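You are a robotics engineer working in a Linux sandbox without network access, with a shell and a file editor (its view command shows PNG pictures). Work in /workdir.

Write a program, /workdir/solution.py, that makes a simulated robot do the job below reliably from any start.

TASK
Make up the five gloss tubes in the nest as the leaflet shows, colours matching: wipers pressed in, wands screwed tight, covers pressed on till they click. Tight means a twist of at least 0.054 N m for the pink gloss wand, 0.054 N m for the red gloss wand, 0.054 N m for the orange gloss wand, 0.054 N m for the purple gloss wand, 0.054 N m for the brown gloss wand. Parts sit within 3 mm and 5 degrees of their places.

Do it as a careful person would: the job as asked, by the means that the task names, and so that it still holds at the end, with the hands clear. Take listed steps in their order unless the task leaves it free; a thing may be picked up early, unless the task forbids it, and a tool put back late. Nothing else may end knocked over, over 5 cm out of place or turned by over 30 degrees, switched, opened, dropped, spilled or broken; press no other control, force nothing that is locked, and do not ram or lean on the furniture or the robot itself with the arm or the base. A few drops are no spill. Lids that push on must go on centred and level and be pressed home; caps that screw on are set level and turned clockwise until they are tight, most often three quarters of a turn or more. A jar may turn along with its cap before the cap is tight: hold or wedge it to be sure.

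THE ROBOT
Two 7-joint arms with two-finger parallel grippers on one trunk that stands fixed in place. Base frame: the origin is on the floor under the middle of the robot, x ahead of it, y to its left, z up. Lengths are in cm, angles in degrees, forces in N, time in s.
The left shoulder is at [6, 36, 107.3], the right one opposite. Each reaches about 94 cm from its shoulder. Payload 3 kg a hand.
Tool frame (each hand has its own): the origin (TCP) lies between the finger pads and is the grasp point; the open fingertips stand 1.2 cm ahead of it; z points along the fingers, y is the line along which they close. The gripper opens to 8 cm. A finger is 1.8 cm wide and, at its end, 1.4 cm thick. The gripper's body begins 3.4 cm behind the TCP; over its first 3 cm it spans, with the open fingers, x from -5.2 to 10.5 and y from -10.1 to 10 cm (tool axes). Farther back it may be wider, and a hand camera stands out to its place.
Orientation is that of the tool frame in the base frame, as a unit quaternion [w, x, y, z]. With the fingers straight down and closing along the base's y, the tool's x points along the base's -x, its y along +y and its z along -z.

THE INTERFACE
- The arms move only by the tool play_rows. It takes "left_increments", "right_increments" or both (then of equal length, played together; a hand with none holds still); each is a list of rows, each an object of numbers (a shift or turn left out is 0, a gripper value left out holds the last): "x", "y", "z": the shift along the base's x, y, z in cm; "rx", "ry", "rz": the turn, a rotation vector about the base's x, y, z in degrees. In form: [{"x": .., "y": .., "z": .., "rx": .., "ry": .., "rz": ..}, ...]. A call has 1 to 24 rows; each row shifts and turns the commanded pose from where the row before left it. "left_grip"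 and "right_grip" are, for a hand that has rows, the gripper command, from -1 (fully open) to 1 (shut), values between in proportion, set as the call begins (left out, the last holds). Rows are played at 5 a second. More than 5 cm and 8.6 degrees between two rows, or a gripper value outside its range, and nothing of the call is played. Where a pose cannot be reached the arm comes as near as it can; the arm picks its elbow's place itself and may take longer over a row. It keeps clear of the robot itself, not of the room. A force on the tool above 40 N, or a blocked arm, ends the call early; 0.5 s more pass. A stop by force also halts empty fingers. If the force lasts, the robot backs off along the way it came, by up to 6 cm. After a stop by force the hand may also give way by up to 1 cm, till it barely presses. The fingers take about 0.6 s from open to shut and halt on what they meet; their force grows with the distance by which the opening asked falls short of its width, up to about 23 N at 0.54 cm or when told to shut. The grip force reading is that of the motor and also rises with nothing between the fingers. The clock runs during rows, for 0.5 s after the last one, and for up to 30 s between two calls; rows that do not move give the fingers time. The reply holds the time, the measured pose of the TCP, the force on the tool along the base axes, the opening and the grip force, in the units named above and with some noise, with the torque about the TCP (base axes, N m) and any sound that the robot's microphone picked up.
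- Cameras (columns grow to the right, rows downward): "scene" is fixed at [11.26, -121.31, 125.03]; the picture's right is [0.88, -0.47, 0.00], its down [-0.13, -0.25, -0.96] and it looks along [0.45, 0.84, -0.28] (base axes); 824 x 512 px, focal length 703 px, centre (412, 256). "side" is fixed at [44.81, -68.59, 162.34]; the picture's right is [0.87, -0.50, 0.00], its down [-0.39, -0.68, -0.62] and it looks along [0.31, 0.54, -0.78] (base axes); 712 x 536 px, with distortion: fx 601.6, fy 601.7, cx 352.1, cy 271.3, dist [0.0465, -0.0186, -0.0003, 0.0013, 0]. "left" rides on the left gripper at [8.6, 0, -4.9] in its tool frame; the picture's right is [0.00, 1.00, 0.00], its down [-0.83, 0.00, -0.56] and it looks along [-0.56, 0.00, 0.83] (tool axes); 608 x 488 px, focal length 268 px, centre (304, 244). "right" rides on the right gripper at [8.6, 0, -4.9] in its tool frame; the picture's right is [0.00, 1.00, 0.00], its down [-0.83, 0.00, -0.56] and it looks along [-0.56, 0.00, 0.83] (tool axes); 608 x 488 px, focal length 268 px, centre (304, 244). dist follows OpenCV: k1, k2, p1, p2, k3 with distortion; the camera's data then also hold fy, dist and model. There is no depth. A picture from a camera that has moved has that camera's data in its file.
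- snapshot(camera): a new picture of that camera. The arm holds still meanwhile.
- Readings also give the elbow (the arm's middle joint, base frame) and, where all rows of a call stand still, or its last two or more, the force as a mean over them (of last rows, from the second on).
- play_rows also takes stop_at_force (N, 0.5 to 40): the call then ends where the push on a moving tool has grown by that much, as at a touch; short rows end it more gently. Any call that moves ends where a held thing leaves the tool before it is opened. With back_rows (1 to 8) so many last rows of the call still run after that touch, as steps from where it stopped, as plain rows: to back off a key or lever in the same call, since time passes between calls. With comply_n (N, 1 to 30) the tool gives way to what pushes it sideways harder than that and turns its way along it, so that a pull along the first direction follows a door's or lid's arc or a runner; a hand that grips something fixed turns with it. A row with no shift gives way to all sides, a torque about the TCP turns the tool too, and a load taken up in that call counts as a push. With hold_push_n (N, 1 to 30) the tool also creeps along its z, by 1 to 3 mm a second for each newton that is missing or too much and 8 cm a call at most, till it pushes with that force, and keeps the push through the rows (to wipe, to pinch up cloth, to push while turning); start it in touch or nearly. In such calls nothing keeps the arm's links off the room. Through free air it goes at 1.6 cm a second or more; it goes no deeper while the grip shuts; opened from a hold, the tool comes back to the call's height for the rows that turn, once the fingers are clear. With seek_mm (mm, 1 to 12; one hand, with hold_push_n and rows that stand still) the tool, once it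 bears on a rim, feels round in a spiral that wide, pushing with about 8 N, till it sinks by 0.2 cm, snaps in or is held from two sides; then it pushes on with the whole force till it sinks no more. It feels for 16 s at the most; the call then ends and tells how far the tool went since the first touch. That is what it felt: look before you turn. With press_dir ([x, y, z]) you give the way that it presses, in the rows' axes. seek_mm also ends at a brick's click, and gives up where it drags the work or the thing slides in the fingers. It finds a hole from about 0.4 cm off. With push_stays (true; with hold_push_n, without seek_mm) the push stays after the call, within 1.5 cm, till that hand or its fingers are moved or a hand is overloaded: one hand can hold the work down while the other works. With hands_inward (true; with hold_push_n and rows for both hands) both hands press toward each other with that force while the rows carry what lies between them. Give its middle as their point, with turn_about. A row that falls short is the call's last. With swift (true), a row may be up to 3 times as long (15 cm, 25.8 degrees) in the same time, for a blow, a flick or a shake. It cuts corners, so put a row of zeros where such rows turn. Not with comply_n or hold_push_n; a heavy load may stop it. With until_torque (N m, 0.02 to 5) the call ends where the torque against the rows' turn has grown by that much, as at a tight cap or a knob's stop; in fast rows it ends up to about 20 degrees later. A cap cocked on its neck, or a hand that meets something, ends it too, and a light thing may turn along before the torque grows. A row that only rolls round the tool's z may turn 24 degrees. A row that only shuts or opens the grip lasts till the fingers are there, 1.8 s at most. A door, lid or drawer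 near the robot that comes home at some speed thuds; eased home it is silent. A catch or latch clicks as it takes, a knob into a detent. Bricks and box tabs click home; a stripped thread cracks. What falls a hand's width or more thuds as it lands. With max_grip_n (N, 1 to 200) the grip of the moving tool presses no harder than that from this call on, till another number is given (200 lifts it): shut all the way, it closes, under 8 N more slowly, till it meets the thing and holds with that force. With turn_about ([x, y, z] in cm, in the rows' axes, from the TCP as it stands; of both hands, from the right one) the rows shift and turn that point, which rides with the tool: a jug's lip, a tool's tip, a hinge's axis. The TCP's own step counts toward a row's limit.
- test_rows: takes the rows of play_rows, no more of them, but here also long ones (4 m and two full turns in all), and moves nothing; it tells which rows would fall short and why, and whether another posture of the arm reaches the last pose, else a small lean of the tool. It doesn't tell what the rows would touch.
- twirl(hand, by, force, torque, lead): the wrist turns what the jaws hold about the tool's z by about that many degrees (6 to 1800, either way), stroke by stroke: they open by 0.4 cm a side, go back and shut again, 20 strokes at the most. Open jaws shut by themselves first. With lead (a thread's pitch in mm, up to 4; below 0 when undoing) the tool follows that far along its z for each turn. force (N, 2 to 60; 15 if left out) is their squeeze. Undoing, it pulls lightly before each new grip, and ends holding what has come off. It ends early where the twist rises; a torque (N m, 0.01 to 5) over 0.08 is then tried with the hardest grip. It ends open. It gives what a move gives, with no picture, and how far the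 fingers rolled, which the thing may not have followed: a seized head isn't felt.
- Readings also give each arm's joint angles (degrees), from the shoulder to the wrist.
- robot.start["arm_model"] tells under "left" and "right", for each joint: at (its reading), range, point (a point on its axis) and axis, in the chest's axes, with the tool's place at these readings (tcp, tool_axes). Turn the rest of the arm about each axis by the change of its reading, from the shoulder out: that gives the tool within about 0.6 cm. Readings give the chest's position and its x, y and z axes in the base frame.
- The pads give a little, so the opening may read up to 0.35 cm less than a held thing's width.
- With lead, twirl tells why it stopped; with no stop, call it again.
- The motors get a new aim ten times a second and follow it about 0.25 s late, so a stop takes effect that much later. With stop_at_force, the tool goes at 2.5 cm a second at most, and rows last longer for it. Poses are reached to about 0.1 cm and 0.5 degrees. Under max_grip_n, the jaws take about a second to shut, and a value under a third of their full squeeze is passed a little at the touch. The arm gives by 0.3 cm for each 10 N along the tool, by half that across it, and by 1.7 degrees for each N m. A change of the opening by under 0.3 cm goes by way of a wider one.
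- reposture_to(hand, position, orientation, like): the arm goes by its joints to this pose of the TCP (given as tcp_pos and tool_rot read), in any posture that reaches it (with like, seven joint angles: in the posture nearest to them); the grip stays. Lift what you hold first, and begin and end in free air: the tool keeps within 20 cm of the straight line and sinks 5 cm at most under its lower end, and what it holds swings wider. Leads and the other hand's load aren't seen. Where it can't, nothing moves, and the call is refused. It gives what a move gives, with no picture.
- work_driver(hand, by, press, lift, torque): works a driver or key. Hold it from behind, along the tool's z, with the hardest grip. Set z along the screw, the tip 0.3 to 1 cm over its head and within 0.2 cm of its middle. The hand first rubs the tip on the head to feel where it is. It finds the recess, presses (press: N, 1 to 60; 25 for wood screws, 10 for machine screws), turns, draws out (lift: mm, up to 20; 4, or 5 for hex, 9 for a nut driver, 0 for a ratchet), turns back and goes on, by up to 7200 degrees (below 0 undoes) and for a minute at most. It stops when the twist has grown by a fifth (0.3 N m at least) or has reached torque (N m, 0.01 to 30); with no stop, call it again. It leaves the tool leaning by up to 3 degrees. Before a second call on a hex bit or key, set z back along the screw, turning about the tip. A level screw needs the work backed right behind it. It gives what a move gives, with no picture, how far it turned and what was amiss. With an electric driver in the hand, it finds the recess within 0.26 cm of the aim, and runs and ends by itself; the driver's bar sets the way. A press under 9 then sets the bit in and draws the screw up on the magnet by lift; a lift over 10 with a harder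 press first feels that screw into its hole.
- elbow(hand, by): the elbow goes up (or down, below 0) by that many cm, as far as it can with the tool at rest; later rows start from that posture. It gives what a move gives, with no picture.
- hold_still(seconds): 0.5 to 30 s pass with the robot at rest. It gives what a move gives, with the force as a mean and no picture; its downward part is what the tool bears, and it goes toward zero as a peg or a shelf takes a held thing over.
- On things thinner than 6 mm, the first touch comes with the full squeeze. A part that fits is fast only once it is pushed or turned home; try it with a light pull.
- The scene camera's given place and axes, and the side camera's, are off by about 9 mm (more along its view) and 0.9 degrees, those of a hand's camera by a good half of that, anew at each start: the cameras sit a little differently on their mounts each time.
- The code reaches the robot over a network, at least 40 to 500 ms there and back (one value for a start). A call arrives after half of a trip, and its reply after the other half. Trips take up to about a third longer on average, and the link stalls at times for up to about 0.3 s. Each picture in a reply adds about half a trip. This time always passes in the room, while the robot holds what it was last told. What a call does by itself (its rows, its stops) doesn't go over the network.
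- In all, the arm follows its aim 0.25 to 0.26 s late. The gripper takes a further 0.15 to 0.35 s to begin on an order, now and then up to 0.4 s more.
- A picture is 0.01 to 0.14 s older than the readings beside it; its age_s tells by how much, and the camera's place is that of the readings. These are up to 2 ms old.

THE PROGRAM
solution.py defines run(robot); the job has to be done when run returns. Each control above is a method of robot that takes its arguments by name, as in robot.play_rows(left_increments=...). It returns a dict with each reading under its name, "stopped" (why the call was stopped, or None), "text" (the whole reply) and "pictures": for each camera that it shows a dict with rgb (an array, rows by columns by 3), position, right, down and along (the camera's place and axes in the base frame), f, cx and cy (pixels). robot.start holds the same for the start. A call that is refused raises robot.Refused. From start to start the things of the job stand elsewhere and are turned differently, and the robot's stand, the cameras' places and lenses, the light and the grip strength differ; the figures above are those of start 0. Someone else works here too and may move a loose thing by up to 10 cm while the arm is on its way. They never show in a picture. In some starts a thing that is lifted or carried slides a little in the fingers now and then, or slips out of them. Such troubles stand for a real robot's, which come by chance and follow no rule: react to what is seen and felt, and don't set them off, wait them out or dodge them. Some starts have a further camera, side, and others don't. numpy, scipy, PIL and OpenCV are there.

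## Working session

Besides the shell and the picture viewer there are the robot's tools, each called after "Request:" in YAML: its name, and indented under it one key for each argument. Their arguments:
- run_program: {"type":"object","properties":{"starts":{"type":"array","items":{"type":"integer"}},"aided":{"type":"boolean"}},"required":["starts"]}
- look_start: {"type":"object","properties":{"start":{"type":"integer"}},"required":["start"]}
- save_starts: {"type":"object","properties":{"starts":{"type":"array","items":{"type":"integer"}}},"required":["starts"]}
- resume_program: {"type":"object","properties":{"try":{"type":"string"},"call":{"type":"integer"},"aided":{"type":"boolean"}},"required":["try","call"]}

Start 0 reads:
time: 0.0
left_tcp_pos: [54.41, 15.36, 108.35]
left_tool_rot: [0.0, 0.0, 1.0, 0.0]
left_force: [-0.3, 0.8, -0.3]
left_torque: [0.01, 0.01, 0.03]
left_opening: 8.01
left_grasp_force: 0.1
left_joint angles: [18.3, -4.2, 4.7, 121.6, 0.4, 62.5, 22.8]
left_elbow: [11.27, 33.3, 139.45]
right_tcp_pos: [45.67, -30.1, 108.52]
right_tool_rot: [0.0, 0.0, 1.0, 0.0]
right_force: [0.4, 0.3, 0.5]
right_torque: [-0.02, 0.01, 0.02]
right_opening: 7.97
right_grasp_force: 0.1
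right_joint angles: [3.3, -26.5, 4.7, 143.4, 2.4, 63.1, 6.4]
right_elbow: [-0.78, -35.86, 139.38]
chest position: [-0.0, 0.01, 107.31]
chest axes: [[1.0, 0.0004, 0.0], [-0.0004, 1.0, 0.0], [0.0, 0.0, 1.0]]
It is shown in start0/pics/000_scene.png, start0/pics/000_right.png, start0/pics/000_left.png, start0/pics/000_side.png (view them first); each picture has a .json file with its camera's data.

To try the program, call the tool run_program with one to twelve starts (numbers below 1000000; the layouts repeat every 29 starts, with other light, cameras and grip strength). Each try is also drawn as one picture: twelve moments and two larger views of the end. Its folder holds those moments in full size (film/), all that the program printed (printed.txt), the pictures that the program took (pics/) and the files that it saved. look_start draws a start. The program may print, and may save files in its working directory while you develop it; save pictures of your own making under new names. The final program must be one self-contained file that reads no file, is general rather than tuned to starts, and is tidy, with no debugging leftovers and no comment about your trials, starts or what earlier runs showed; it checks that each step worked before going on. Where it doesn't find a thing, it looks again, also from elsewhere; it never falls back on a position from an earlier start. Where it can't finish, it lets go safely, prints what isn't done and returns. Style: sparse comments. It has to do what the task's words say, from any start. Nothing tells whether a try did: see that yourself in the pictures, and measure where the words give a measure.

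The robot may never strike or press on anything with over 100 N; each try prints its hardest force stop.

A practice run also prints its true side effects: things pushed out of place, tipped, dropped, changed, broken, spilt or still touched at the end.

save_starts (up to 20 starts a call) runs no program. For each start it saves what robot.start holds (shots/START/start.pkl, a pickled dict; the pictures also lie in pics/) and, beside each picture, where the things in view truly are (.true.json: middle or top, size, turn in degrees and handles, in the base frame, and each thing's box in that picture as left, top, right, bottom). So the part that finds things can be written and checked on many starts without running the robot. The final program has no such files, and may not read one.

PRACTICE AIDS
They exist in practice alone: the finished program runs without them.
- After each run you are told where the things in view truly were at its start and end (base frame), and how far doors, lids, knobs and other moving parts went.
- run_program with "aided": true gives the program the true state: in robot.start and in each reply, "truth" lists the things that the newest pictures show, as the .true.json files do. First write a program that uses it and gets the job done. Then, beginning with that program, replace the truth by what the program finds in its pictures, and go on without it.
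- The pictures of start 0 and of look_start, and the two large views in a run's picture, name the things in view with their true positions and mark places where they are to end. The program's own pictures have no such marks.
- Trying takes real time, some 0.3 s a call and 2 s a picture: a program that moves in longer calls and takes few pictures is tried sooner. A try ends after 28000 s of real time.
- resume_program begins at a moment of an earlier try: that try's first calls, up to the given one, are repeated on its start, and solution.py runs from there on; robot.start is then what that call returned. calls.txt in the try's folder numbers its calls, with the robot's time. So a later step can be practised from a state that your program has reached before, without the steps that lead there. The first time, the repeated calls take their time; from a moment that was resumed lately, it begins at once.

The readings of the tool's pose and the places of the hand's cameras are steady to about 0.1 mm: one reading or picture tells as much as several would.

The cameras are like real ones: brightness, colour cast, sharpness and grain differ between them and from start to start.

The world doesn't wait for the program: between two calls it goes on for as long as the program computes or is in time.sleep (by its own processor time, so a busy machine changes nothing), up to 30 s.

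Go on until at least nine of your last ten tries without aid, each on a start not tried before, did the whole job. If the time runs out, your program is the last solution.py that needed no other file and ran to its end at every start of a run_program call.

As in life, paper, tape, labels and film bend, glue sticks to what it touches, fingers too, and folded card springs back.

```bash
cd /workdir; ls -laR . | head -50; cat start0/pics/*.json; nproc; free -g; python3 -c "import cv2, scipy, numpy; print(cv2.__version__, scipy.__version__, numpy.__version__)"
```

```text
.:
total 16
drwxr-xr-x  4 agent agent 4096 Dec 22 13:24 .
drwxr-xr-x 22 root  root  4096 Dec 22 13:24 ..
drwxr-xr-x  2 agent agent 4096 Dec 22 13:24 pics
drwxr-xr-x  3 agent agent 4096 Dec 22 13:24 start0

./pics:
total 8
drwxr-xr-x 2 agent agent 4096 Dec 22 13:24 .
drwxr-xr-x 4 agent agent 4096 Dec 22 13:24 ..

./start0:
total 12
drwxr-xr-x 3 agent agent 4096 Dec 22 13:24 .
drwxr-xr-x 4 agent agent 4096 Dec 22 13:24 ..
drwxr-xr-x 2 agent agent 4096 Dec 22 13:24 pics

./start0/pics:
total 1788
drwxr-xr-x 2 agent agent   4096 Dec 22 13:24 .
drwxr-xr-x 3 agent agent   4096 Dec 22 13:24 ..
-rw-r--r-- 1 agent agent    191 Jan  1  1970 000_left.json
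-rw-r--r-- 1 agent agent 365082 Jan  1  1970 000_left.png
-rw-r--r-- 1 agent agent    193 Jan  1  1970 000_right.json
-rw-r--r-- 1 agent agent 370415 Jan  1  1970 000_right.png
-rw-r--r-- 1 agent agent    198 Jan  1  1970 000_scene.json
-rw-r--r-- 1 agent agent 537534 Jan  1  1970 000_scene.png
-rw-r--r-- 1 agent agent    275 Jan  1  1970 000_side.json
-rw-r--r-- 1 agent agent 523654 Jan  1  1970 000_side.png
{"position": [45.74, 15.38, 113.26], "right": [0.0002, 1.0, 0.0012], "down": [0.826, -0.0008, 0.5637], "along": [0.5637, 0.0009, -0.826], "f": 268.5, "cx": 304.0, "cy": 244.0, "age_s": 0.068}{"position": [37.08, -30.12, 113.37], "right": [0.0001, 1.0, 0.0012], "down": [0.8259, -0.0008, 0.5638], "along": [0.5638, 0.001, -0.8259], "f": 268.5, "cx": 304.0, "cy": 244.0, "age_s": 0.076}{"position": [11.26, -121.31, 125.03], "right": [0.8811, -0.4728, 0.0], "down": [-0.1343, -0.2503, -0.9588], "along": [0.4534, 0.8448, -0.2841], "f": 703.4, "cx": 412.0, "cy": 256.0, "age_s": 0.072}{"position": [44.81, -68.59, 162.34], "right": [0.8672, -0.4979, 0.0], "down": [-0.3901, -0.6794, -0.6215], "along": [0.3095, 0.539, -0.7834], "f": 601.6, "cx": 352.1, "cy": 271.3, "fy": 601.7, "dist": [0.0465, -0.0186, -0.0003, 0.0013, 0], "model": "radial", "age_s": 0.072}2
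               total        used        free      shared  buff/cache   available
Mem:               3           0           3           0           0           3
Swap:              0           0           0
4.12.0 1.16.1 2.3.5
```

View /workdir/start0/pics/000_scene.png

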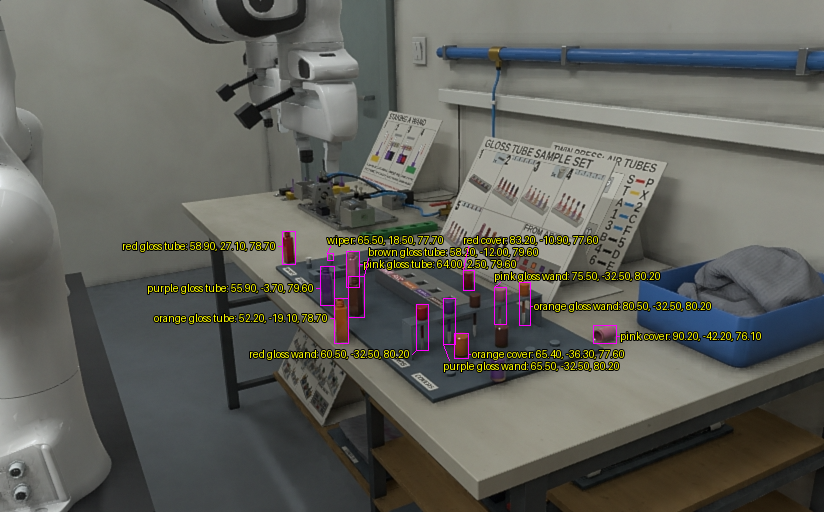

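View /workdir/start0/pics/000_right.png

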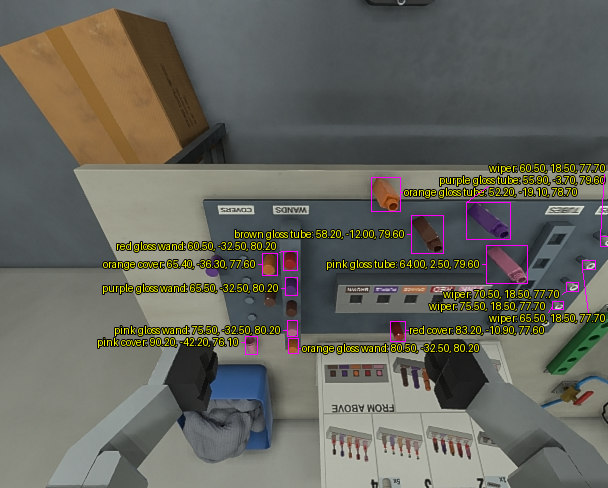

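View /workdir/start0/pics/000_left.png

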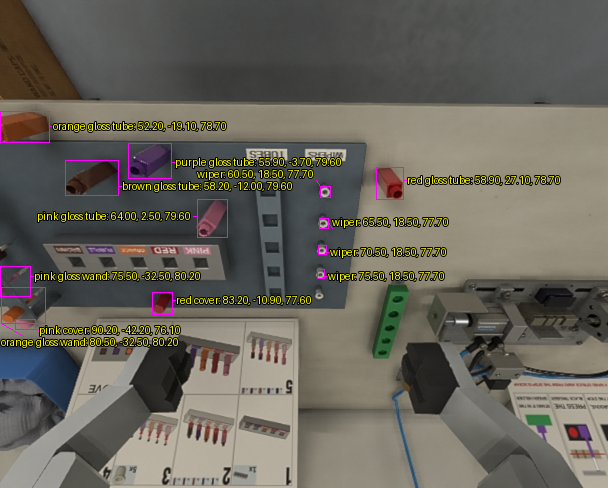

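View /workdir/start0/pics/000_side.png

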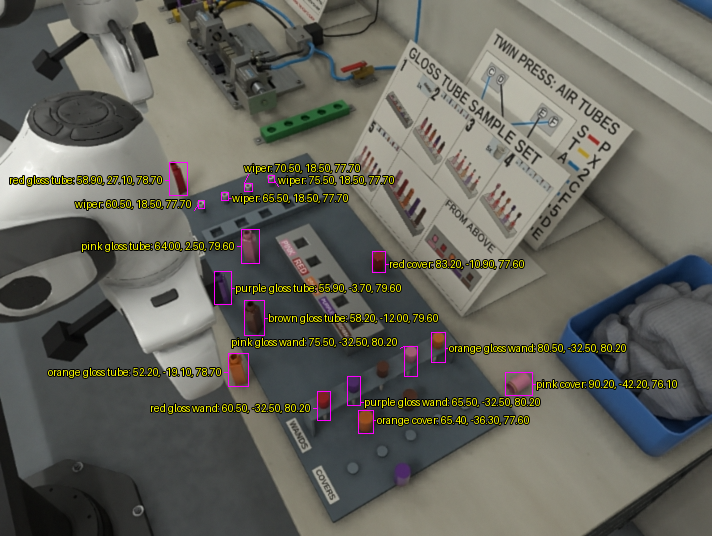

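Request:
save_starts:
  starts: [0,1,2,3,4,5,6,7,8,9,10,11,12,13,14,15,16,17,18,19]

```text
shots/0: start.pkl, pics/000_scene.true.json, pics/000_right.true.json, pics/000_left.true.json, pics/000_side.true.json
shots/1: start.pkl, pics/000_scene.true.json, pics/000_right.true.json, pics/000_left.true.json, pics/000_side.true.json
shots/2: start.pkl, pics/000_scene.true.json, pics/000_right.true.json, pics/000_left.true.json, pics/000_side.true.json
shots/3: start.pkl, pics/000_scene.true.json, pics/000_right.true.json, pics/000_left.true.json, pics/000_side.true.json
shots/4: start.pkl, pics/000_scene.true.json, pics/000_right.true.json, pics/000_left.true.json, pics/000_side.true.json
shots/5: start.pkl, pics/000_scene.true.json, pics/000_right.true.json, pics/000_left.true.json, pics/000_side.true.json
shots/6: start.pkl, pics/000_scene.true.json, pics/000_right.true.json, pics/000_left.true.json, pics/000_side.true.json
shots/7: start.pkl, pics/000_scene.true.json, pics/000_right.true.json, pics/000_left.true.json, pics/000_side.true.json
shots/8: start.pkl, pics/000_scene.true.json, pics/000_right.true.json, pics/000_left.true.json, pics/000_side.true.json
shots/9: start.pkl, pics/000_scene.true.json, pics/000_right.true.json, pics/000_left.true.json, pics/000_side.true.json
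shots/10: start.pkl, pics/000_scene.true.json, pics/000_right.true.json, pics/000_left.true.json, pics/000_side.true.json
shots/11: start.pkl, pics/000_scene.true.json, pics/000_right.true.json, pics/000_left.true.json, pics/000_side.true.json
shots/12: start.pkl, pics/000_scene.true.json, pics/000_right.true.json, pics/000_left.true.json, pics/000_side.true.json
shots/13: start.pkl, pics/000_scene.true.json, pics/000_right.true.json, pics/000_left.true.json, pics/000_side.true.json
shots/14: start.pkl, pics/000_scene.true.json, pics/000_right.true.json, pics/000_left.true.json, pics/000_side.true.json
shots/15: start.pkl, pics/000_scene.true.json, pics/000_right.true.json, pics/000_left.true.json, pics/000_side.true.json
shots/16: start.pkl, pics/000_scene.true.json, pics/000_right.true.json, pics/000_left.true.json, pics/000_side.true.json
shots/17: start.pkl, pics/000_scene.true.json, pics/000_right.true.json, pics/000_left.true.json, pics/000_side.true.json
shots/18: start.pkl, pics/000_scene.true.json, pics/000_right.true.json, pics/000_left.true.json, pics/000_side.true.json
shots/19: start.pkl, pics/000_scene.true.json, pics/000_right.true.json, pics/000_left.true.json, pics/000_side.true.json
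```

```bash
cd /workdir; ls -R shots | head -40; cat shots/0/pics/*side*.true.json
```

```text
shots:
0
1
10
11
12
13
14
15
16
17
18
19
2
3
4
5
6
7
8
9

shots/0:
pics
start.pkl

shots/0/pics:
000_left.json
000_left.png
000_left.true.json
000_right.json
000_right.png
000_right.true.json
000_scene.json
000_scene.png
000_scene.true.json
000_side.json
000_side.png
000_side.true.json

{"time_s": 0.0, "things": [{"name": "pink gloss tube", "centre": [64.0, 2.5, 79.6], "size": [2.0, 2.0, 7.4], "yaw": 45.0, "tilt": 0, "foot_top_z": [75.9, 83.3], "box": [241, 229, 259, 263]}, {"name": "red gloss tube", "centre": [58.9, 27.1, 78.7], "size": [2.0, 2.0, 7.4], "yaw": 9.0, "tilt": 0, "foot_top_z": [75.0, 82.4], "box": [169, 162, 187, 195]}, {"name": "orange gloss tube", "centre": [52.2, -19.1, 78.7], "size": [2.0, 2.0, 7.4], "yaw": -18.0, "tilt": 0, "foot_top_z": [75.0, 82.4], "box": [228, 353, 248, 386]}, {"name": "purple gloss tube", "centre": [55.9, -3.7, 79.6], "size": [2.0, 2.0, 7.4], "yaw": -119.0, "tilt": 0, "foot_top_z": [75.9, 83.3], "box": [214, 271, 231, 304]}, {"name": "brown gloss tube", "centre": [58.2, -12.0, 79.6], "size": [2.0, 2.0, 7.4], "yaw": 124.0, "tilt": 0, "foot_top_z": [75.9, 83.3], "box": [244, 300, 264, 335]}, {"name": "wiper", "centre": [60.5, 18.5, 77.7], "size": [1.3, 1.3, 1.2], "yaw": 90.0, "tilt": 0, "foot_top_z": [77.1, 78.2], "box": [198, 200, 204, 208]}, {"name": "pink gloss wand", "centre": [75.5, -32.5, 80.2], "size": [1.8, 1.8, 7.6], "yaw": 90.0, "tilt": 0, "foot_top_z": [76.4, 84.0], "box": [404, 346, 417, 376]}, {"name": "pink cover", "centre": [90.2, -42.2, 76.1], "size": [2.2, 2.2, 3.4], "yaw": -86.0, "tilt": 90, "foot_top_z": [74.7, 77.4], "box": [505, 372, 532, 395]}, {"name": "wiper", "centre": [65.5, 18.5, 77.7], "size": [1.3, 1.3, 1.2],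 "yaw": 90.0, "tilt": 0, "foot_top_z": [77.1, 78.2], "box": [221, 192, 228, 200]}, {"name": "red gloss wand", "centre": [60.5, -32.5, 80.2], "size": [1.8, 1.8, 7.6], "yaw": 90.0, "tilt": 0, "foot_top_z": [76.4, 84.0], "box": [317, 391, 330, 420]}, {"name": "red cover", "centre": [83.2, -10.9, 77.6], "size": [2.2, 2.2, 3.4], "yaw": -103.0, "tilt": 0, "foot_top_z": [75.9, 79.3], "box": [372, 251, 385, 272]}, {"name": "wiper", "centre": [70.5, 18.5, 77.7], "size": [1.3, 1.3, 1.2], "yaw": 90.0, "tilt": 0, "foot_top_z": [77.1, 78.2], "box": [244, 183, 252, 191]}, {"name": "orange gloss wand", "centre": [80.5, -32.5, 80.2], "size": [1.8, 1.8, 7.6], "yaw": 90.0, "tilt": 0, "foot_top_z": [76.4, 84.0], "box": [431, 332, 445, 362]}, {"name": "orange cover", "centre": [65.4, -36.3, 77.6], "size": [2.2, 2.2, 3.4], "yaw": -59.0, "tilt": 0, "foot_top_z": [75.9, 79.3], "box": [358, 410, 373, 433]}, {"name": "wiper", "centre": [75.5, 18.5, 77.7], "size": [1.3, 1.3, 1.2], "yaw": 90.0, "tilt": 0, "foot_top_z": [77.1, 78.2], "box": [268, 175, 274, 182]}, {"name": "purple gloss wand", "centre": [65.5, -32.5, 80.2], "size": [1.8, 1.8, 7.6], "yaw": 90.0, "tilt": 0, "foot_top_z": [76.4, 84.0], "box": [347, 376, 360, 405]}]}
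```

Request:
save_starts:
  starts: [20,21,22,23,24,25,26,27,28]

```text
shots/20: start.pkl, pics/000_scene.true.json, pics/000_right.true.json, pics/000_left.true.json, pics/000_side.true.json
shots/21: start.pkl, pics/000_scene.true.json, pics/000_right.true.json, pics/000_left.true.json, pics/000_side.true.json
shots/22: start.pkl, pics/000_scene.true.json, pics/000_right.true.json, pics/000_left.true.json, pics/000_side.true.json
shots/23: start.pkl, pics/000_scene.true.json, pics/000_right.true.json, pics/000_left.true.json, pics/000_side.true.json
shots/24: start.pkl, pics/000_scene.true.json, pics/000_right.true.json, pics/000_left.true.json, pics/000_side.true.json
shots/25: start.pkl, pics/000_scene.true.json, pics/000_right.true.json, pics/000_left.true.json, pics/000_side.true.json
shots/26: start.pkl, pics/000_scene.true.json, pics/000_right.true.json, pics/000_left.true.json, pics/000_side.true.json
shots/27: start.pkl, pics/000_scene.true.json, pics/000_right.true.json, pics/000_left.true.json, pics/000_side.true.json
shots/28: start.pkl, pics/000_scene.true.json, pics/000_right.true.json, pics/000_left.true.json, pics/000_side.true.json
```

```bash
cd /workdir; cat > tools_show.py <<'E'
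import pickle, json, glob, sys
import numpy as np
d=pickle.load(open('shots/0/start.pkl','rb'))
for k,v in d.items():
    if k=='pictures':
        for c,p in v.items(): print(c,{a:(b.shape if hasattr(b,'shape') and b.ndim>1 else b) for a,b in p.items()})
    else: print(k,repr(v))
E
python3 tools_show.py
```

```text
stopped None
text 'time: 0.0\nleft_tcp_pos: [54.41, 15.36, 108.35]\nleft_tool_rot: [0.0, 0.0, 1.0, 0.0]\nleft_force: [-0.3, 0.8, -0.3]\nleft_torque: [0.01, 0.01, 0.03]\nleft_opening: 8.01\nleft_grasp_force: 0.1\nleft_joint angles: [18.3, -4.2, 4.7, 121.6, 0.4, 62.5, 22.8]\nleft_elbow: [11.27, 33.3, 139.45]\nright_tcp_pos: [45.67, -30.1, 108.52]\nright_tool_rot: [0.0, 0.0, 1.0, 0.0]\nright_force: [0.4, 0.3, 0.5]\nright_torque: [-0.02, 0.01, 0.02]\nright_opening: 7.97\nright_grasp_force: 0.1\nright_joint angles: [3.3, -26.5, 4.7, 143.4, 2.4, 63.1, 6.4]\nright_elbow: [-0.78, -35.86, 139.38]\nchest position: [-0.0, 0.01, 107.31]\nchest axes: [[1.0, 0.0004, 0.0], [-0.0004, 1.0, 0.0], [0.0, 0.0, 1.0]]'
time 0.0
left_tcp_pos [54.41, 15.36, 108.35]
left_tool_rot [0.0, 0.0, 1.0, 0.0]
left_force [-0.3, 0.8, -0.3]
left_torque [0.01, 0.01, 0.03]
left_opening 8.01
left_grasp_force 0.1
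left_joint angles [18.3, -4.2, 4.7, 121.6, 0.4, 62.5, 22.8]
left_elbow [11.27, 33.3, 139.45]
right_tcp_pos [45.67, -30.1, 108.52]
right_tool_rot [0.0, 0.0, 1.0, 0.0]
right_force [0.4, 0.3, 0.5]
right_torque [-0.02, 0.01, 0.02]
right_opening 7.97
right_grasp_force 0.1
right_joint angles [3.3, -26.5, 4.7, 143.4, 2.4, 63.1, 6.4]
right_elbow [-0.78, -35.86, 139.38]
chest position [-0.0, 0.01, 107.31]
chest axes [[1.0, 0.0004, 0.0], [-0.0004, 1.0, 0.0], [0.0, 0.0, 1.0]]
scene {'position': array([  11.26, -121.31,  125.03]), 'right': array([ 0.8811, -0.4728,  0.    ]), 'down': array([-0.1343, -0.2503, -0.9588]), 'along': array([ 0.4534,  0.8448, -0.2841]), 'f': 703.4, 'cx': 412.0, 'cy': 256.0, 'age_s': 0.072, 'rgb': (512, 824, 3)}
right {'position': array([ 37.08, -30.12, 113.37]), 'right': array([1.0e-04, 1.0e+00, 1.2e-03]), 'down': array([ 8.259e-01, -8.000e-04,  5.638e-01]), 'along': array([ 0.5638,  0.001 , -0.8259]), 'f': 268.5, 'cx': 304.0, 'cy': 244.0, 'age_s': 0.076, 'rgb': (488, 608, 3)}
left {'position': array([ 45.74,  15.38, 113.26]), 'right': array([2.0e-04, 1.0e+00, 1.2e-03]), 'down': array([ 8.260e-01, -8.000e-04,  5.637e-01]), 'along': array([ 0.5637,  0.0009, -0.826 ]), 'f': 268.5, 'cx': 304.0, 'cy': 244.0, 'age_s': 0.068, 'rgb': (488, 608, 3)}
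side {'position': array([ 44.81, -68.59, 162.34]), 'right': array([ 0.8672, -0.4979,  0.    ]), 'down': array([-0.3901, -0.6794, -0.6215]), 'along': array([ 0.3095,  0.539 , -0.7834]), 'f': 601.6, 'cx': 352.1, 'cy': 271.3, 'fy': 601.7, 'dist': array([ 0.0465, -0.0186, -0.0003,  0.0013,  0.    ]), 'model': 'radial', 'age_s': 0.072, 'rgb': (536, 712, 3)}
arm_model {'left': {'at': [18.29, -4.17, 4.72, 121.6, 0.38, 62.55, 22.84], 'range': [[-164.0, 164.0], [-99.0, 99.0], [-164.0, 164.0], [6.0, 174.0], [-164.0, 164.0], [-33.0, 179.0], [-209.0, 119.0]], 'point': [[6.0, 36.0, 0.0], [6.0, 36.0, 0.0], [3.82, 36.72, 31.52], [11.39, 33.5, 32.11], [46.28, 18.76, 21.74], [46.28, 18.76, 21.74], [54.4, 15.35, 11.04]], 'axis': [[0.0, 0.0, -1.0], [0.3139, 0.9495, 0.0], [0.0691, -0.0228, -0.9974], [0.3907, 0.9205, 0.006], [-0.818, 0.3442, 0.4609], [0.3878, 0.9217, 0.0], [-0.0001, 0.0, 1.0]], 'slides': [False, False, False, False, False, False, False], 'tcp': [54.4, 15.35, 1.04], 'tool_axes': [[-1.0, -0.0003, -0.0001], [-0.0003, 1.0, 0.0], [0.0001, 0.0, -1.0]]}, 'right': {'at': [3.29, -26.51, 4.73, 143.36, 2.37, 63.09, 6.43], 'range': [[-164.0, 164.0], [-99.0, 99.0], [-164.0, 164.0], [6.0, 174.0], [-164.0, 164.0], [-33.0, 179.0], [-209.0, 119.0]], 'point': [[6.0, -36.0, 0.0], [6.0, -36.0, 0.0], [-8.08, -36.81, 28.28], [-0.77, -35.71, 31.95], [36.92, -31.1, 21.92], [36.92, -31.1, 21.92], [45.66, -30.12, 11.22]], 'axis': [[0.0, 0.0, 1.0], [-0.0573, 0.9984, 0.0], [-0.4456, -0.0256, 0.8949], [-0.1308, 0.9907, -0.0368], [0.8861, 0.1002, -0.4526], [-0.1123, 0.9937, 0.0], [0.0, 0.0, -1.0]], 'slides': [False, False, False, False, False, False, False], 'tcp': [45.66, -30.12, 1.22], 'tool_axes': [[-1.0, -0.0004, 0.0], [-0.0004, 1.0, 0.0], [0.0, 0.0, -1.0]]}}
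```

```bash
cd /workdir; mkdir -p dev view; mv tools_show.py dev/; cat > dev/truth.py <<'E'
import pickle, json, glob, sys
import numpy as np
def things(s):
    out=[]
    for f in glob.glob(f'/workdir/shots/{s}/pics/*.true.json'):
        j=json.load(open(f))
        for t in j['things']:
            t={k:v for k,v in t.items() if k!='box'}
            if t not in out: out.append(t)
        for k in j:
            if k not in('things','time_s'): print(k,j[k])
    return sorted(out,key=lambda t:(t['name'].split()[-1],t['name'],t.get('centre')))
if __name__=='__main__':
    for s in map(int,sys.argv[1:]):
        d=pickle.load(open(f'/workdir/shots/{s}/start.pkl','rb'))
        print('==',s,d['left_tcp_pos'],d['right_tcp_pos'],d['chest position'],d['chest axes'])
        for t in things(s): print('  ',*t.values())
E
python3 dev/truth.py 0 1 2 3
python3 - <<'E'
from PIL import Image
import pickle
for k in range(0,29,6):
    im=Image.new('RGB',(712*3,536*2))
    for i,s in enumerate(range(k,min(29,k+6))):
        d=pickle.load(open(f'/workdir/shots/{s}/start.pkl','rb'))
        im.paste(Image.fromarray(d['pictures']['side']['rgb']),(712*(i%3),536*(i//3)))
    im.save(f'/workdir/view/side{k}.png')
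E
```

```text
== 0 [54.41, 15.36, 108.35] [45.67, -30.1, 108.52] [-0.0, 0.01, 107.31] [[1.0, 0.0004, 0.0], [-0.0004, 1.0, 0.0], [0.0, 0.0, 1.0]]
   orange cover [65.4, -36.3, 77.6] [2.2, 2.2, 3.4] -59.0 0 [75.9, 79.3]
   pink cover [90.2, -42.2, 76.1] [2.2, 2.2, 3.4] -86.0 90 [74.7, 77.4]
   red cover [83.2, -10.9, 77.6] [2.2, 2.2, 3.4] -103.0 0 [75.9, 79.3]
   brown gloss tube [58.2, -12.0, 79.6] [2.0, 2.0, 7.4] 124.0 0 [75.9, 83.3]
   orange gloss tube [52.2, -19.1, 78.7] [2.0, 2.0, 7.4] -18.0 0 [75.0, 82.4]
   pink gloss tube [64.0, 2.5, 79.6] [2.0, 2.0, 7.4] 45.0 0 [75.9, 83.3]
   purple gloss tube [55.9, -3.7, 79.6] [2.0, 2.0, 7.4] -119.0 0 [75.9, 83.3]
   red gloss tube [58.9, 27.1, 78.7] [2.0, 2.0, 7.4] 9.0 0 [75.0, 82.4]
   orange gloss wand [80.5, -32.5, 80.2] [1.8, 1.8, 7.6] 90.0 0 [76.4, 84.0]
   pink gloss wand [75.5, -32.5, 80.2] [1.8, 1.8, 7.6] 90.0 0 [76.4, 84.0]
   purple gloss wand [65.5, -32.5, 80.2] [1.8, 1.8, 7.6] 90.0 0 [76.4, 84.0]
   red gloss wand [60.5, -32.5, 80.2] [1.8, 1.8, 7.6] 90.0 0 [76.4, 84.0]
   wiper [60.5, 18.5, 77.7] [1.3, 1.3, 1.2] 90.0 0 [77.1, 78.2]
   wiper [65.5, 18.5, 77.7] [1.3, 1.3, 1.2] 90.0 0 [77.1, 78.2]
   wiper [70.5, 18.5, 77.7] [1.3, 1.3, 1.2] 90.0 0 [77.1, 78.2]
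   wiper [75.5, 18.5, 77.7] [1.3, 1.3, 1.2] 90.0 0 [77.1, 78.2]
== 1 [51.81, 11.34, 107.9] [51.28, -27.31, 109.79] [0.02, -0.0, 107.31] [[1.0, 0.0, 0.0], [0.0, 1.0, 0.0], [0.0, 0.0, 1.0]]
   orange cover [63.1, -46.7, 76.7] [2.2, 2.2, 3.4] 19.0 0 [75.0, 78.4]
   pink cover [52.3, -36.9, 77.6] [2.2, 2.2, 3.4] -38.0 0 [75.9, 79.3]
   red cover [55.0, -44.0, 76.7] [2.2, 2.2, 3.4] 52.0 0 [75.0, 78.4]
   brown gloss tube [50.4, 10.4, 79.6] [2.0, 2.0, 7.4] 18.0 0 [75.9, 83.3]
   orange gloss tube [46.8, 2.2, 79.6] [2.0, 2.0, 7.4] -141.0 0 [75.9, 83.3]
   pink gloss tube [74.3, -10.6, 79.6] [2.0, 2.0, 7.4] -67.0 0 [75.9, 83.3]
   purple gloss tube [56.4, 19.6, 79.6] [2.0, 2.0, 7.4] -74.0 0 [75.9, 83.3]
   red gloss tube [74.9, 15.3, 79.6] [2.0, 2.0, 7.4] 99.0 0 [75.9, 83.3]
   orange gloss wand [70.5, -27.5, 80.2] [1.8, 1.8, 7.6] 90.0 0 [76.4, 84.0]
   pink gloss wand [65.5, -27.5, 80.2] [1.8, 1.8, 7.6] 90.0 0 [76.4, 84.0]
   purple gloss wand [55.5, -27.5, 80.2] [1.8, 1.8, 7.6] 90.0 0 [76.4, 84.0]
   red gloss wand [50.5, -27.5, 80.2] [1.8, 1.8, 7.6] 90.0 0 [76.4, 84.0]
   wiper [50.5, 23.5, 77.7] [1.3, 1.3, 1.2] 90.0 0 [77.1, 78.2]
   wiper [55.5, 23.5, 77.7] [1.3, 1.3, 1.2] 90.0 0 [77.1, 78.2]
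   wiper [60.5, 23.5, 77.7] [1.3, 1.3, 1.2] 90.0 0 [77.1, 78.2]
   wiper [65.5, 23.5, 77.7] [1.3, 1.3, 1.2] 90.0 0 [77.1, 78.2]
== 2 [62.91, 27.4, 109.02] [60.47, -34.62, 106.12] [-0.01, 0.02, 107.29] [[1.0, 0.0004, 0.0], [-0.0004, 1.0, 0.0], [0.0, 0.0, 1.0]]
   orange cover [80.7, -9.1, 77.6] [2.2, 2.2, 3.4] 145.0 0 [75.9, 79.3]
   pink cover [57.9, -16.1, 77.6] [2.2, 2.2, 3.4] 59.0 0 [75.9, 79.3]
   red cover [61.7, -10.2, 77.6] [2.2, 2.2, 3.4] 124.0 0 [75.9, 79.3]
   brown gloss tube [60.8, 12.3, 79.6] [2.0, 2.0, 7.4] -116.0 0 [75.9, 83.3]
   orange gloss tube [61.7, 35.6, 78.7] [2.0, 2.0, 7.4] 30.0 0 [75.0, 82.4]
   pink gloss tube [61.2, 4.0, 79.6] [2.0, 2.0, 7.4] -120.0 0 [75.9, 83.3]
   purple gloss tube [84.2, 0.6, 79.6] [2.0, 2.0, 7.4] 125.0 0 [75.9, 83.3]
   red gloss tube [81.3, 15.5, 79.6] [2.0, 2.0, 7.4] 165.0 0 [75.9, 83.3]
   orange gloss wand [80.5, -22.5, 80.2] [1.8, 1.8, 7.6] 90.0 0 [76.4, 84.0]
   pink gloss wand [75.5, -22.5, 80.2] [1.8, 1.8, 7.6] 90.0 0 [76.4, 84.0]
   purple gloss wand [65.5, -22.5, 80.2] [1.8, 1.8, 7.6] 90.0 0 [76.4, 84.0]
   red gloss wand [60.5, -22.5, 80.2] [1.8, 1.8, 7.6] 90.0 0 [76.4, 84.0]
   wiper [60.5, 28.5, 77.7] [1.3, 1.3, 1.2] 90.0 0 [77.1, 78.2]
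   wiper [65.5, 28.5, 77.7] [1.3, 1.3, 1.2] 90.0 0 [77.1, 78.2]
   wiper [70.5, 28.5, 77.7] [1.3, 1.3, 1.2] 90.0 0 [77.1, 78.2]
   wiper [75.5, 28.5, 77.7] [1.3, 1.3, 1.2] 90.0 0 [77.1, 78.2]
== 3 [51.33, 29.64, 107.2] [55.94, -22.23, 103.88] [0.01, -0.01, 107.31] [[1.0, 0.0004, 0.0], [-0.0004, 1.0, 0.0], [0.0, 0.0, 1.0]]
   orange cover [55.7, -40.4, 77.6] [2.2, 2.2, 3.4] 94.0 0 [75.9, 79.3]
   pink cover [42.3, -21.5, 76.7] [2.2, 2.2, 3.4] 32.0 0 [75.0, 78.4]
   red cover [66.2, -31.9, 77.6] [2.2, 2.2, 3.4] -80.0 0 [75.9, 79.3]
   brown gloss tube [67.5, 31.4, 78.7] [2.0, 2.0, 7.4] 68.0 0 [75.0, 82.4]
   orange gloss tube [53.2, -14.0, 79.6] [2.0, 2.0, 7.4] 69.0 0 [75.9, 83.3]
   pink gloss tube [74.3, 13.9, 79.6] [2.0, 2.0, 7.4] -85.0 0 [75.9, 83.3]
   purple gloss tube [46.1, 5.9, 79.6] [2.0, 2.0, 7.4] 31.0 0 [75.9, 83.3]
   red gloss tube [54.8, 33.2, 78.7] [2.0, 2.0, 7.4] 48.0 0 [75.0, 82.4]
   orange gloss wand [70.5, -27.5, 80.2] [1.8, 1.8, 7.6] 90.0 0 [76.4, 84.0]
   pink gloss wand [65.5, -27.5, 80.2] [1.8, 1.8, 7.6] 90.0 0 [76.4, 84.0]
   purple gloss wand [55.5, -27.5, 80.2] [1.8, 1.8, 7.6] 90.0 0 [76.4, 84.0]
   red gloss wand [50.5, -27.5, 80.2] [1.8, 1.8, 7.6] 90.0 0 [76.4, 84.0]
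   wiper [50.5, 23.5, 77.7] [1.3, 1.3, 1.2] 90.0 0 [77.1, 78.2]
   wiper [55.5, 23.5, 77.7] [1.3, 1.3, 1.2] 90.0 0 [77.1, 78.2]
   wiper [60.5, 23.5, 77.7] [1.3, 1.3, 1.2] 90.0 0 [77.1, 78.2]
   wiper [65.5, 23.5, 77.7] [1.3, 1.3, 1.2] 90.0 0 [77.1, 78.2]
```

View /workdir/view/side0.png

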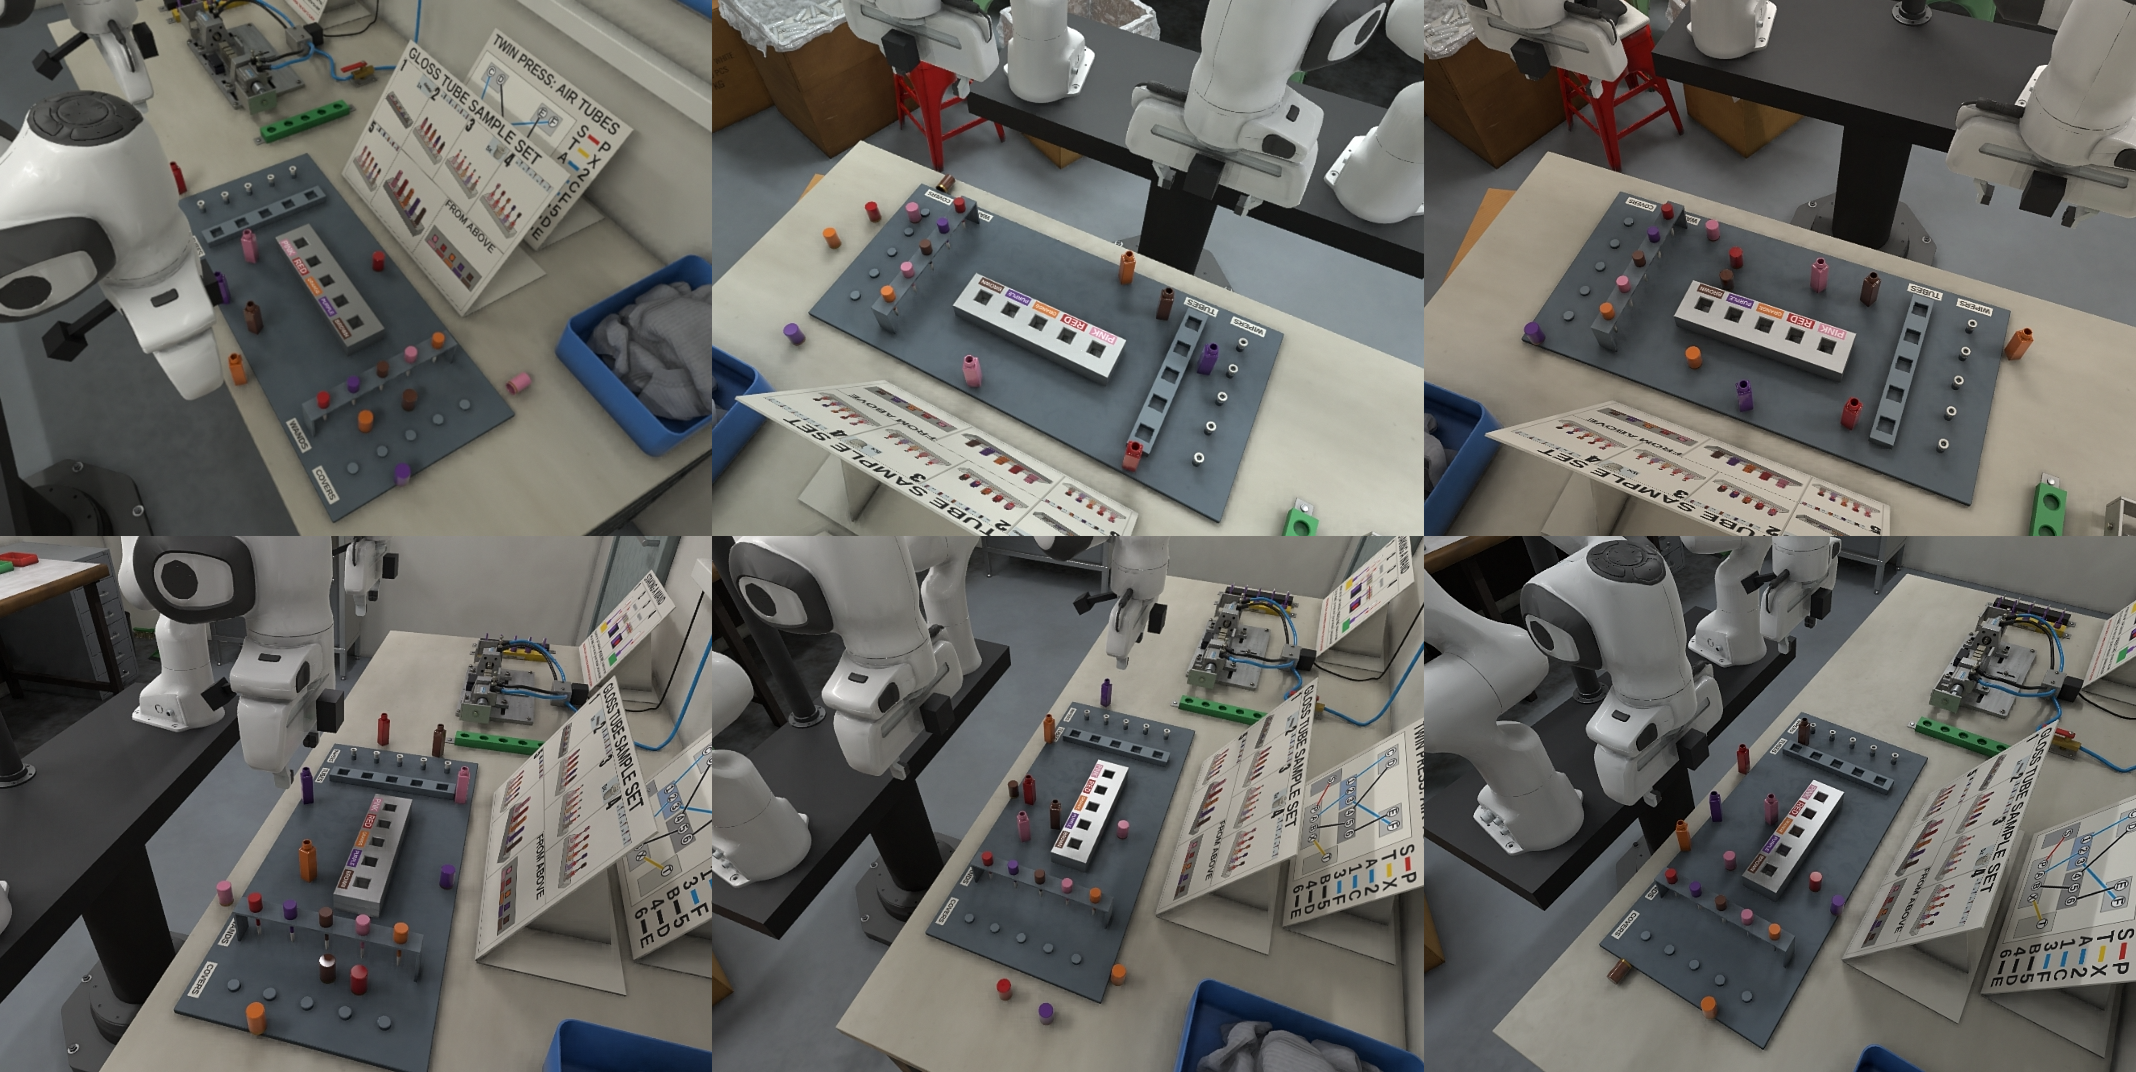

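View /workdir/view/side6.png

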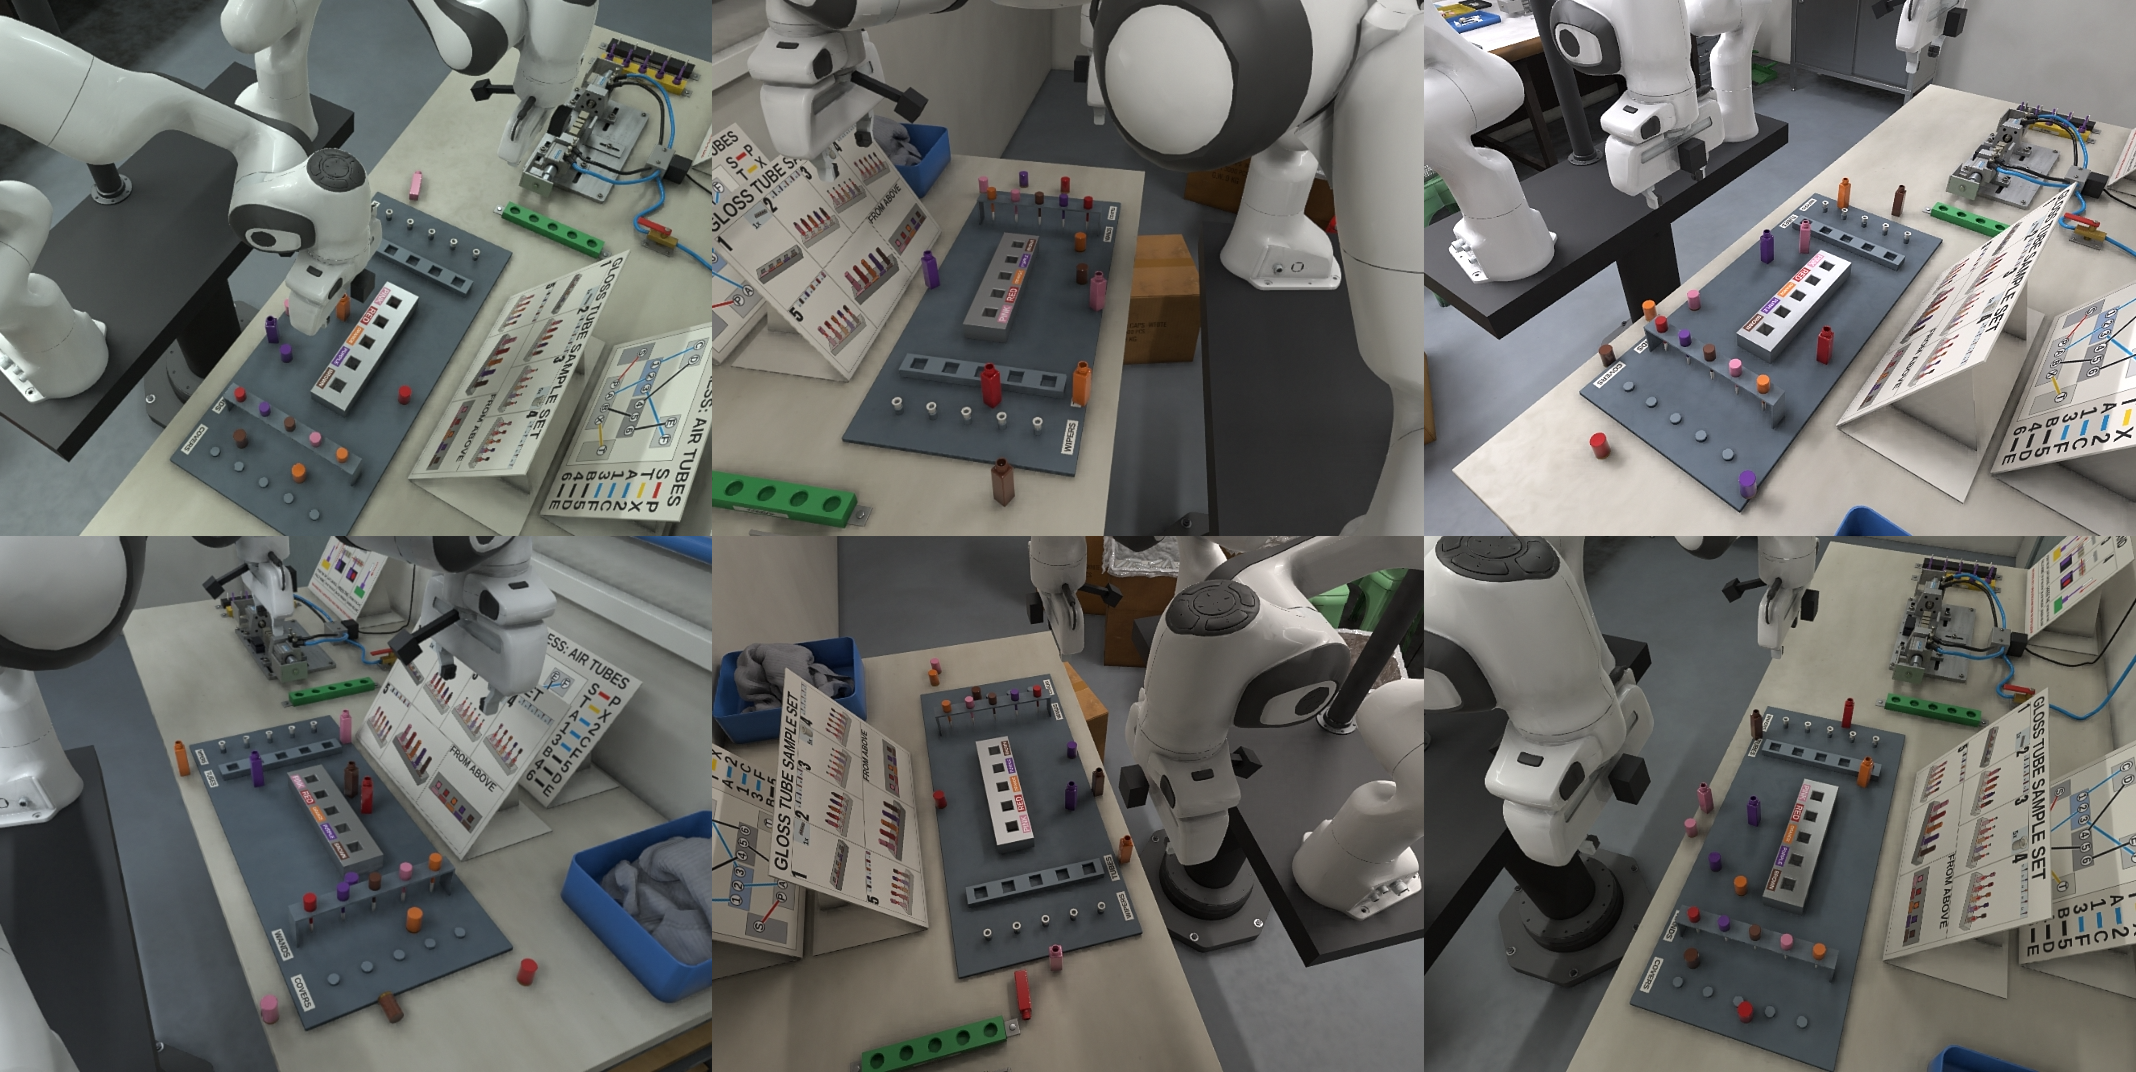

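```bash
cd /workdir; python3 - <<'E'
import sys; sys.path.insert(0,'dev')
from truth import *
for s in range(29):
    T=things(s)
    w=[t for t in T if t['name']=='red gloss wand'][0]
    ws={t['name'][:2]:t['centre'][0]-w['centre'][0] for t in T if 'wand' in t['name']}
    print(s,w['centre'],w['yaw'],ws if s<2 or ws!={'or':20,'pi':15,'pu':5,'re':0} else '', ' '.join(f"{t['name'][:2]}{t['name'].split()[-1][0].upper()}({t['centre'][0]:.0f},{t['centre'][1]:.0f}{'' if t['tilt']==0 else ' TILT%d'%t['tilt']})" for t in T if 'cover' in t['name'] or 'tube' in t['name']))
E
```

```text
0 [60.5, -32.5, 80.2] 90.0 {'or': 20.0, 'pi': 15.0, 'pu': 5.0, 're': 0.0} orC(65,-36) piC(90,-42 TILT90) reC(83,-11) brT(58,-12) orT(52,-19) piT(64,2) puT(56,-4) reT(59,27)
1 [50.5, -27.5, 80.2] 90.0 {'or': 20.0, 'pi': 15.0, 'pu': 5.0, 're': 0.0} orC(63,-47) piC(52,-37) reC(55,-44) brT(50,10) orT(47,2) piT(74,-11) puT(56,20) reT(75,15)
2 [60.5, -22.5, 80.2] 90.0  orC(81,-9) piC(58,-16) reC(62,-10) brT(61,12) orT(62,36) piT(61,4) puT(84,1) reT(81,16)
3 [50.5, -27.5, 80.2] 90.0  orC(56,-40) piC(42,-22) reC(66,-32) brT(68,31) orT(53,-14) piT(74,14) puT(46,6) reT(55,33)
4 [50.5, -27.5, 80.2] 90.0  orC(78,-36) piC(70,-8) reC(62,-45) brT(56,-11) orT(45,13) piT(52,-16) puT(53,32) reT(49,-7)
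5 [40.5, -37.5, 80.2] 90.0  orC(57,-51) piC(45,-27) reC(60,-23) brT(41,9) orT(35,-28) piT(46,-14) puT(36,-19) reT(33,-4)
6 [40.5, -27.5, 80.2] 90.0  orC(55,-32) piC(36,-6) reC(63,-11) brT(32,19) orT(45,-2) piT(41,35 TILT90) puT(36,-13) reT(39,5)
7 [40.5, -37.5, 80.2] 90.0  orC(41,-31) piC(66,-50) reC(48,-55) brT(43,23) orT(35,7) piT(36,-14) puT(66,-15) reT(48,10)
8 [50.5, -37.5, 80.2] 90.0  orC(42,-33) piC(47,-27) reC(55,-55) brT(64,23) orT(53,17) piT(54,-1) puT(50,-8) reT(73,-24)
9 [40.5, -17.5, 80.2] 90.0  orC(55,-22) piC(31,-27) reC(65,-36) brT(59,10) orT(32,30) piT(65,28) puT(44,20) reT(60,5)
10 [50.5, -17.5, 80.2] 90.0  orC(73,-35) piC(72,-39) reC(75,3) brT(43,7) orT(43,24) piT(60,41) puT(50,10) reT(67,44 TILT90)
11 [60.5, -22.5, 80.2] 90.0  orC(65,-13) piC(51,-4) reC(72,-32) brT(55,24) orT(80,17) piT(52,2) puT(62,2) reT(73,33)
12 [45.5, -22.5, 80.2] 90.0  orC(44,-15) piC(50,-5) reC(43,-40) brT(49,13) orT(66,8) piT(48,-10) puT(65,14) reT(44,38)
13 [40.5, -27.5, 80.2] 90.0  orC(45,-6) piC(41,-18) reC(37,-25) brT(52,10) orT(62,-9) piT(38,8) puT(37,2) reT(56,12)
14 [55.5, -22.5, 80.2] 90.0  orC(81,-29) piC(47,-11) reC(51,-42) brT(52,10) orT(54,41 TILT90) piT(76,-8) puT(50,-5) reT(58,4)
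15 [55.5, -32.5, 80.2] 90.0  orC(67,-45) piC(51,-30) reC(56,-26) brT(50,-11) orT(57,-12) piT(84,-11 TILT51) puT(68,27) reT(76,1)
16 [45.5, -17.5, 80.2] 90.0  orC(60,-22) piC(60,-29) reC(80,-27) brT(60,38) orT(64,22) piT(48,29) puT(65,-6) reT(37,13)
17 [45.5, -32.5, 80.2] 90.0  orC(54,-51) piC(77,-40) reC(51,-28) brT(70,-6) orT(47,-13) piT(66,2) puT(66,-20) reT(57,6)
18 [45.5, -32.5, 80.2] 90.0  orC(45,-48 TILT90) piC(65,-46) reC(43,-52) brT(38,17) orT(74,1 TILT52) piT(50,26) puT(42,13) reT(54,6)
19 [45.5, -22.5, 80.2] 90.0  orC(57,-18) piC(41,-10) reC(65,-3) brT(44,0) orT(45,5) piT(51,9) puT(40,-4) reT(50,-10)
20 [55.5, -37.5, 80.2] 90.0  orC(47,-24) piC(54,-44) reC(54,-26) brT(48,-16) orT(61,20) piT(84,-11 TILT51) puT(54,21) reT(59,-8)
21 [50.5, -17.5, 80.2] 90.0  orC(85,-26) piC(74,-36) reC(46,-24) brT(75,22) orT(55,14) piT(69,6) puT(51,9) reT(42,6)
22 [50.5, -22.5, 80.2] 90.0  orC(46,-5) piC(56,-18) reC(43,-33) brT(75,8) orT(45,-9) piT(63,32) puT(49,16) reT(52,7)
23 [55.5, -22.5, 80.2] 90.0  orC(59,-28) piC(78,-11) reC(74,-6) brT(83,21) orT(56,3) piT(80,10) puT(58,8) reT(50,27)
24 [50.5, -27.5, 80.2] 90.0  orC(44,-42 TILT90) piC(69,-16) reC(60,-39) brT(71,5) orT(54,-6) piT(43,-12) puT(43,23) reT(62,33)
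25 [45.5, -32.5, 80.2] 90.0  orC(38,-30 TILT90) piC(68,-42) reC(41,-19) brT(46,-2) orT(49,-11) piT(64,-16) puT(41,-5) reT(57,5)
26 [45.5, -37.5, 80.2] 90.0  orC(45,-54) piC(64,-57) reC(36,-38) brT(48,-16) orT(45,-24) piT(52,18) puT(37,-10) reT(41,-4)
27 [50.5, -17.5, 80.2] 90.0  orC(71,7) piC(46,-7) reC(58,-30) brT(50,-6) orT(54,41) piT(57,30) puT(45,33) reT(45,9)
28 [40.5, -27.5, 80.2] 90.0  orC(34,-44) piC(33,-31 TILT90) reC(46,-6) brT(36,-8) orT(57,27) piT(52,20) puT(49,29) reT(65,7)
```

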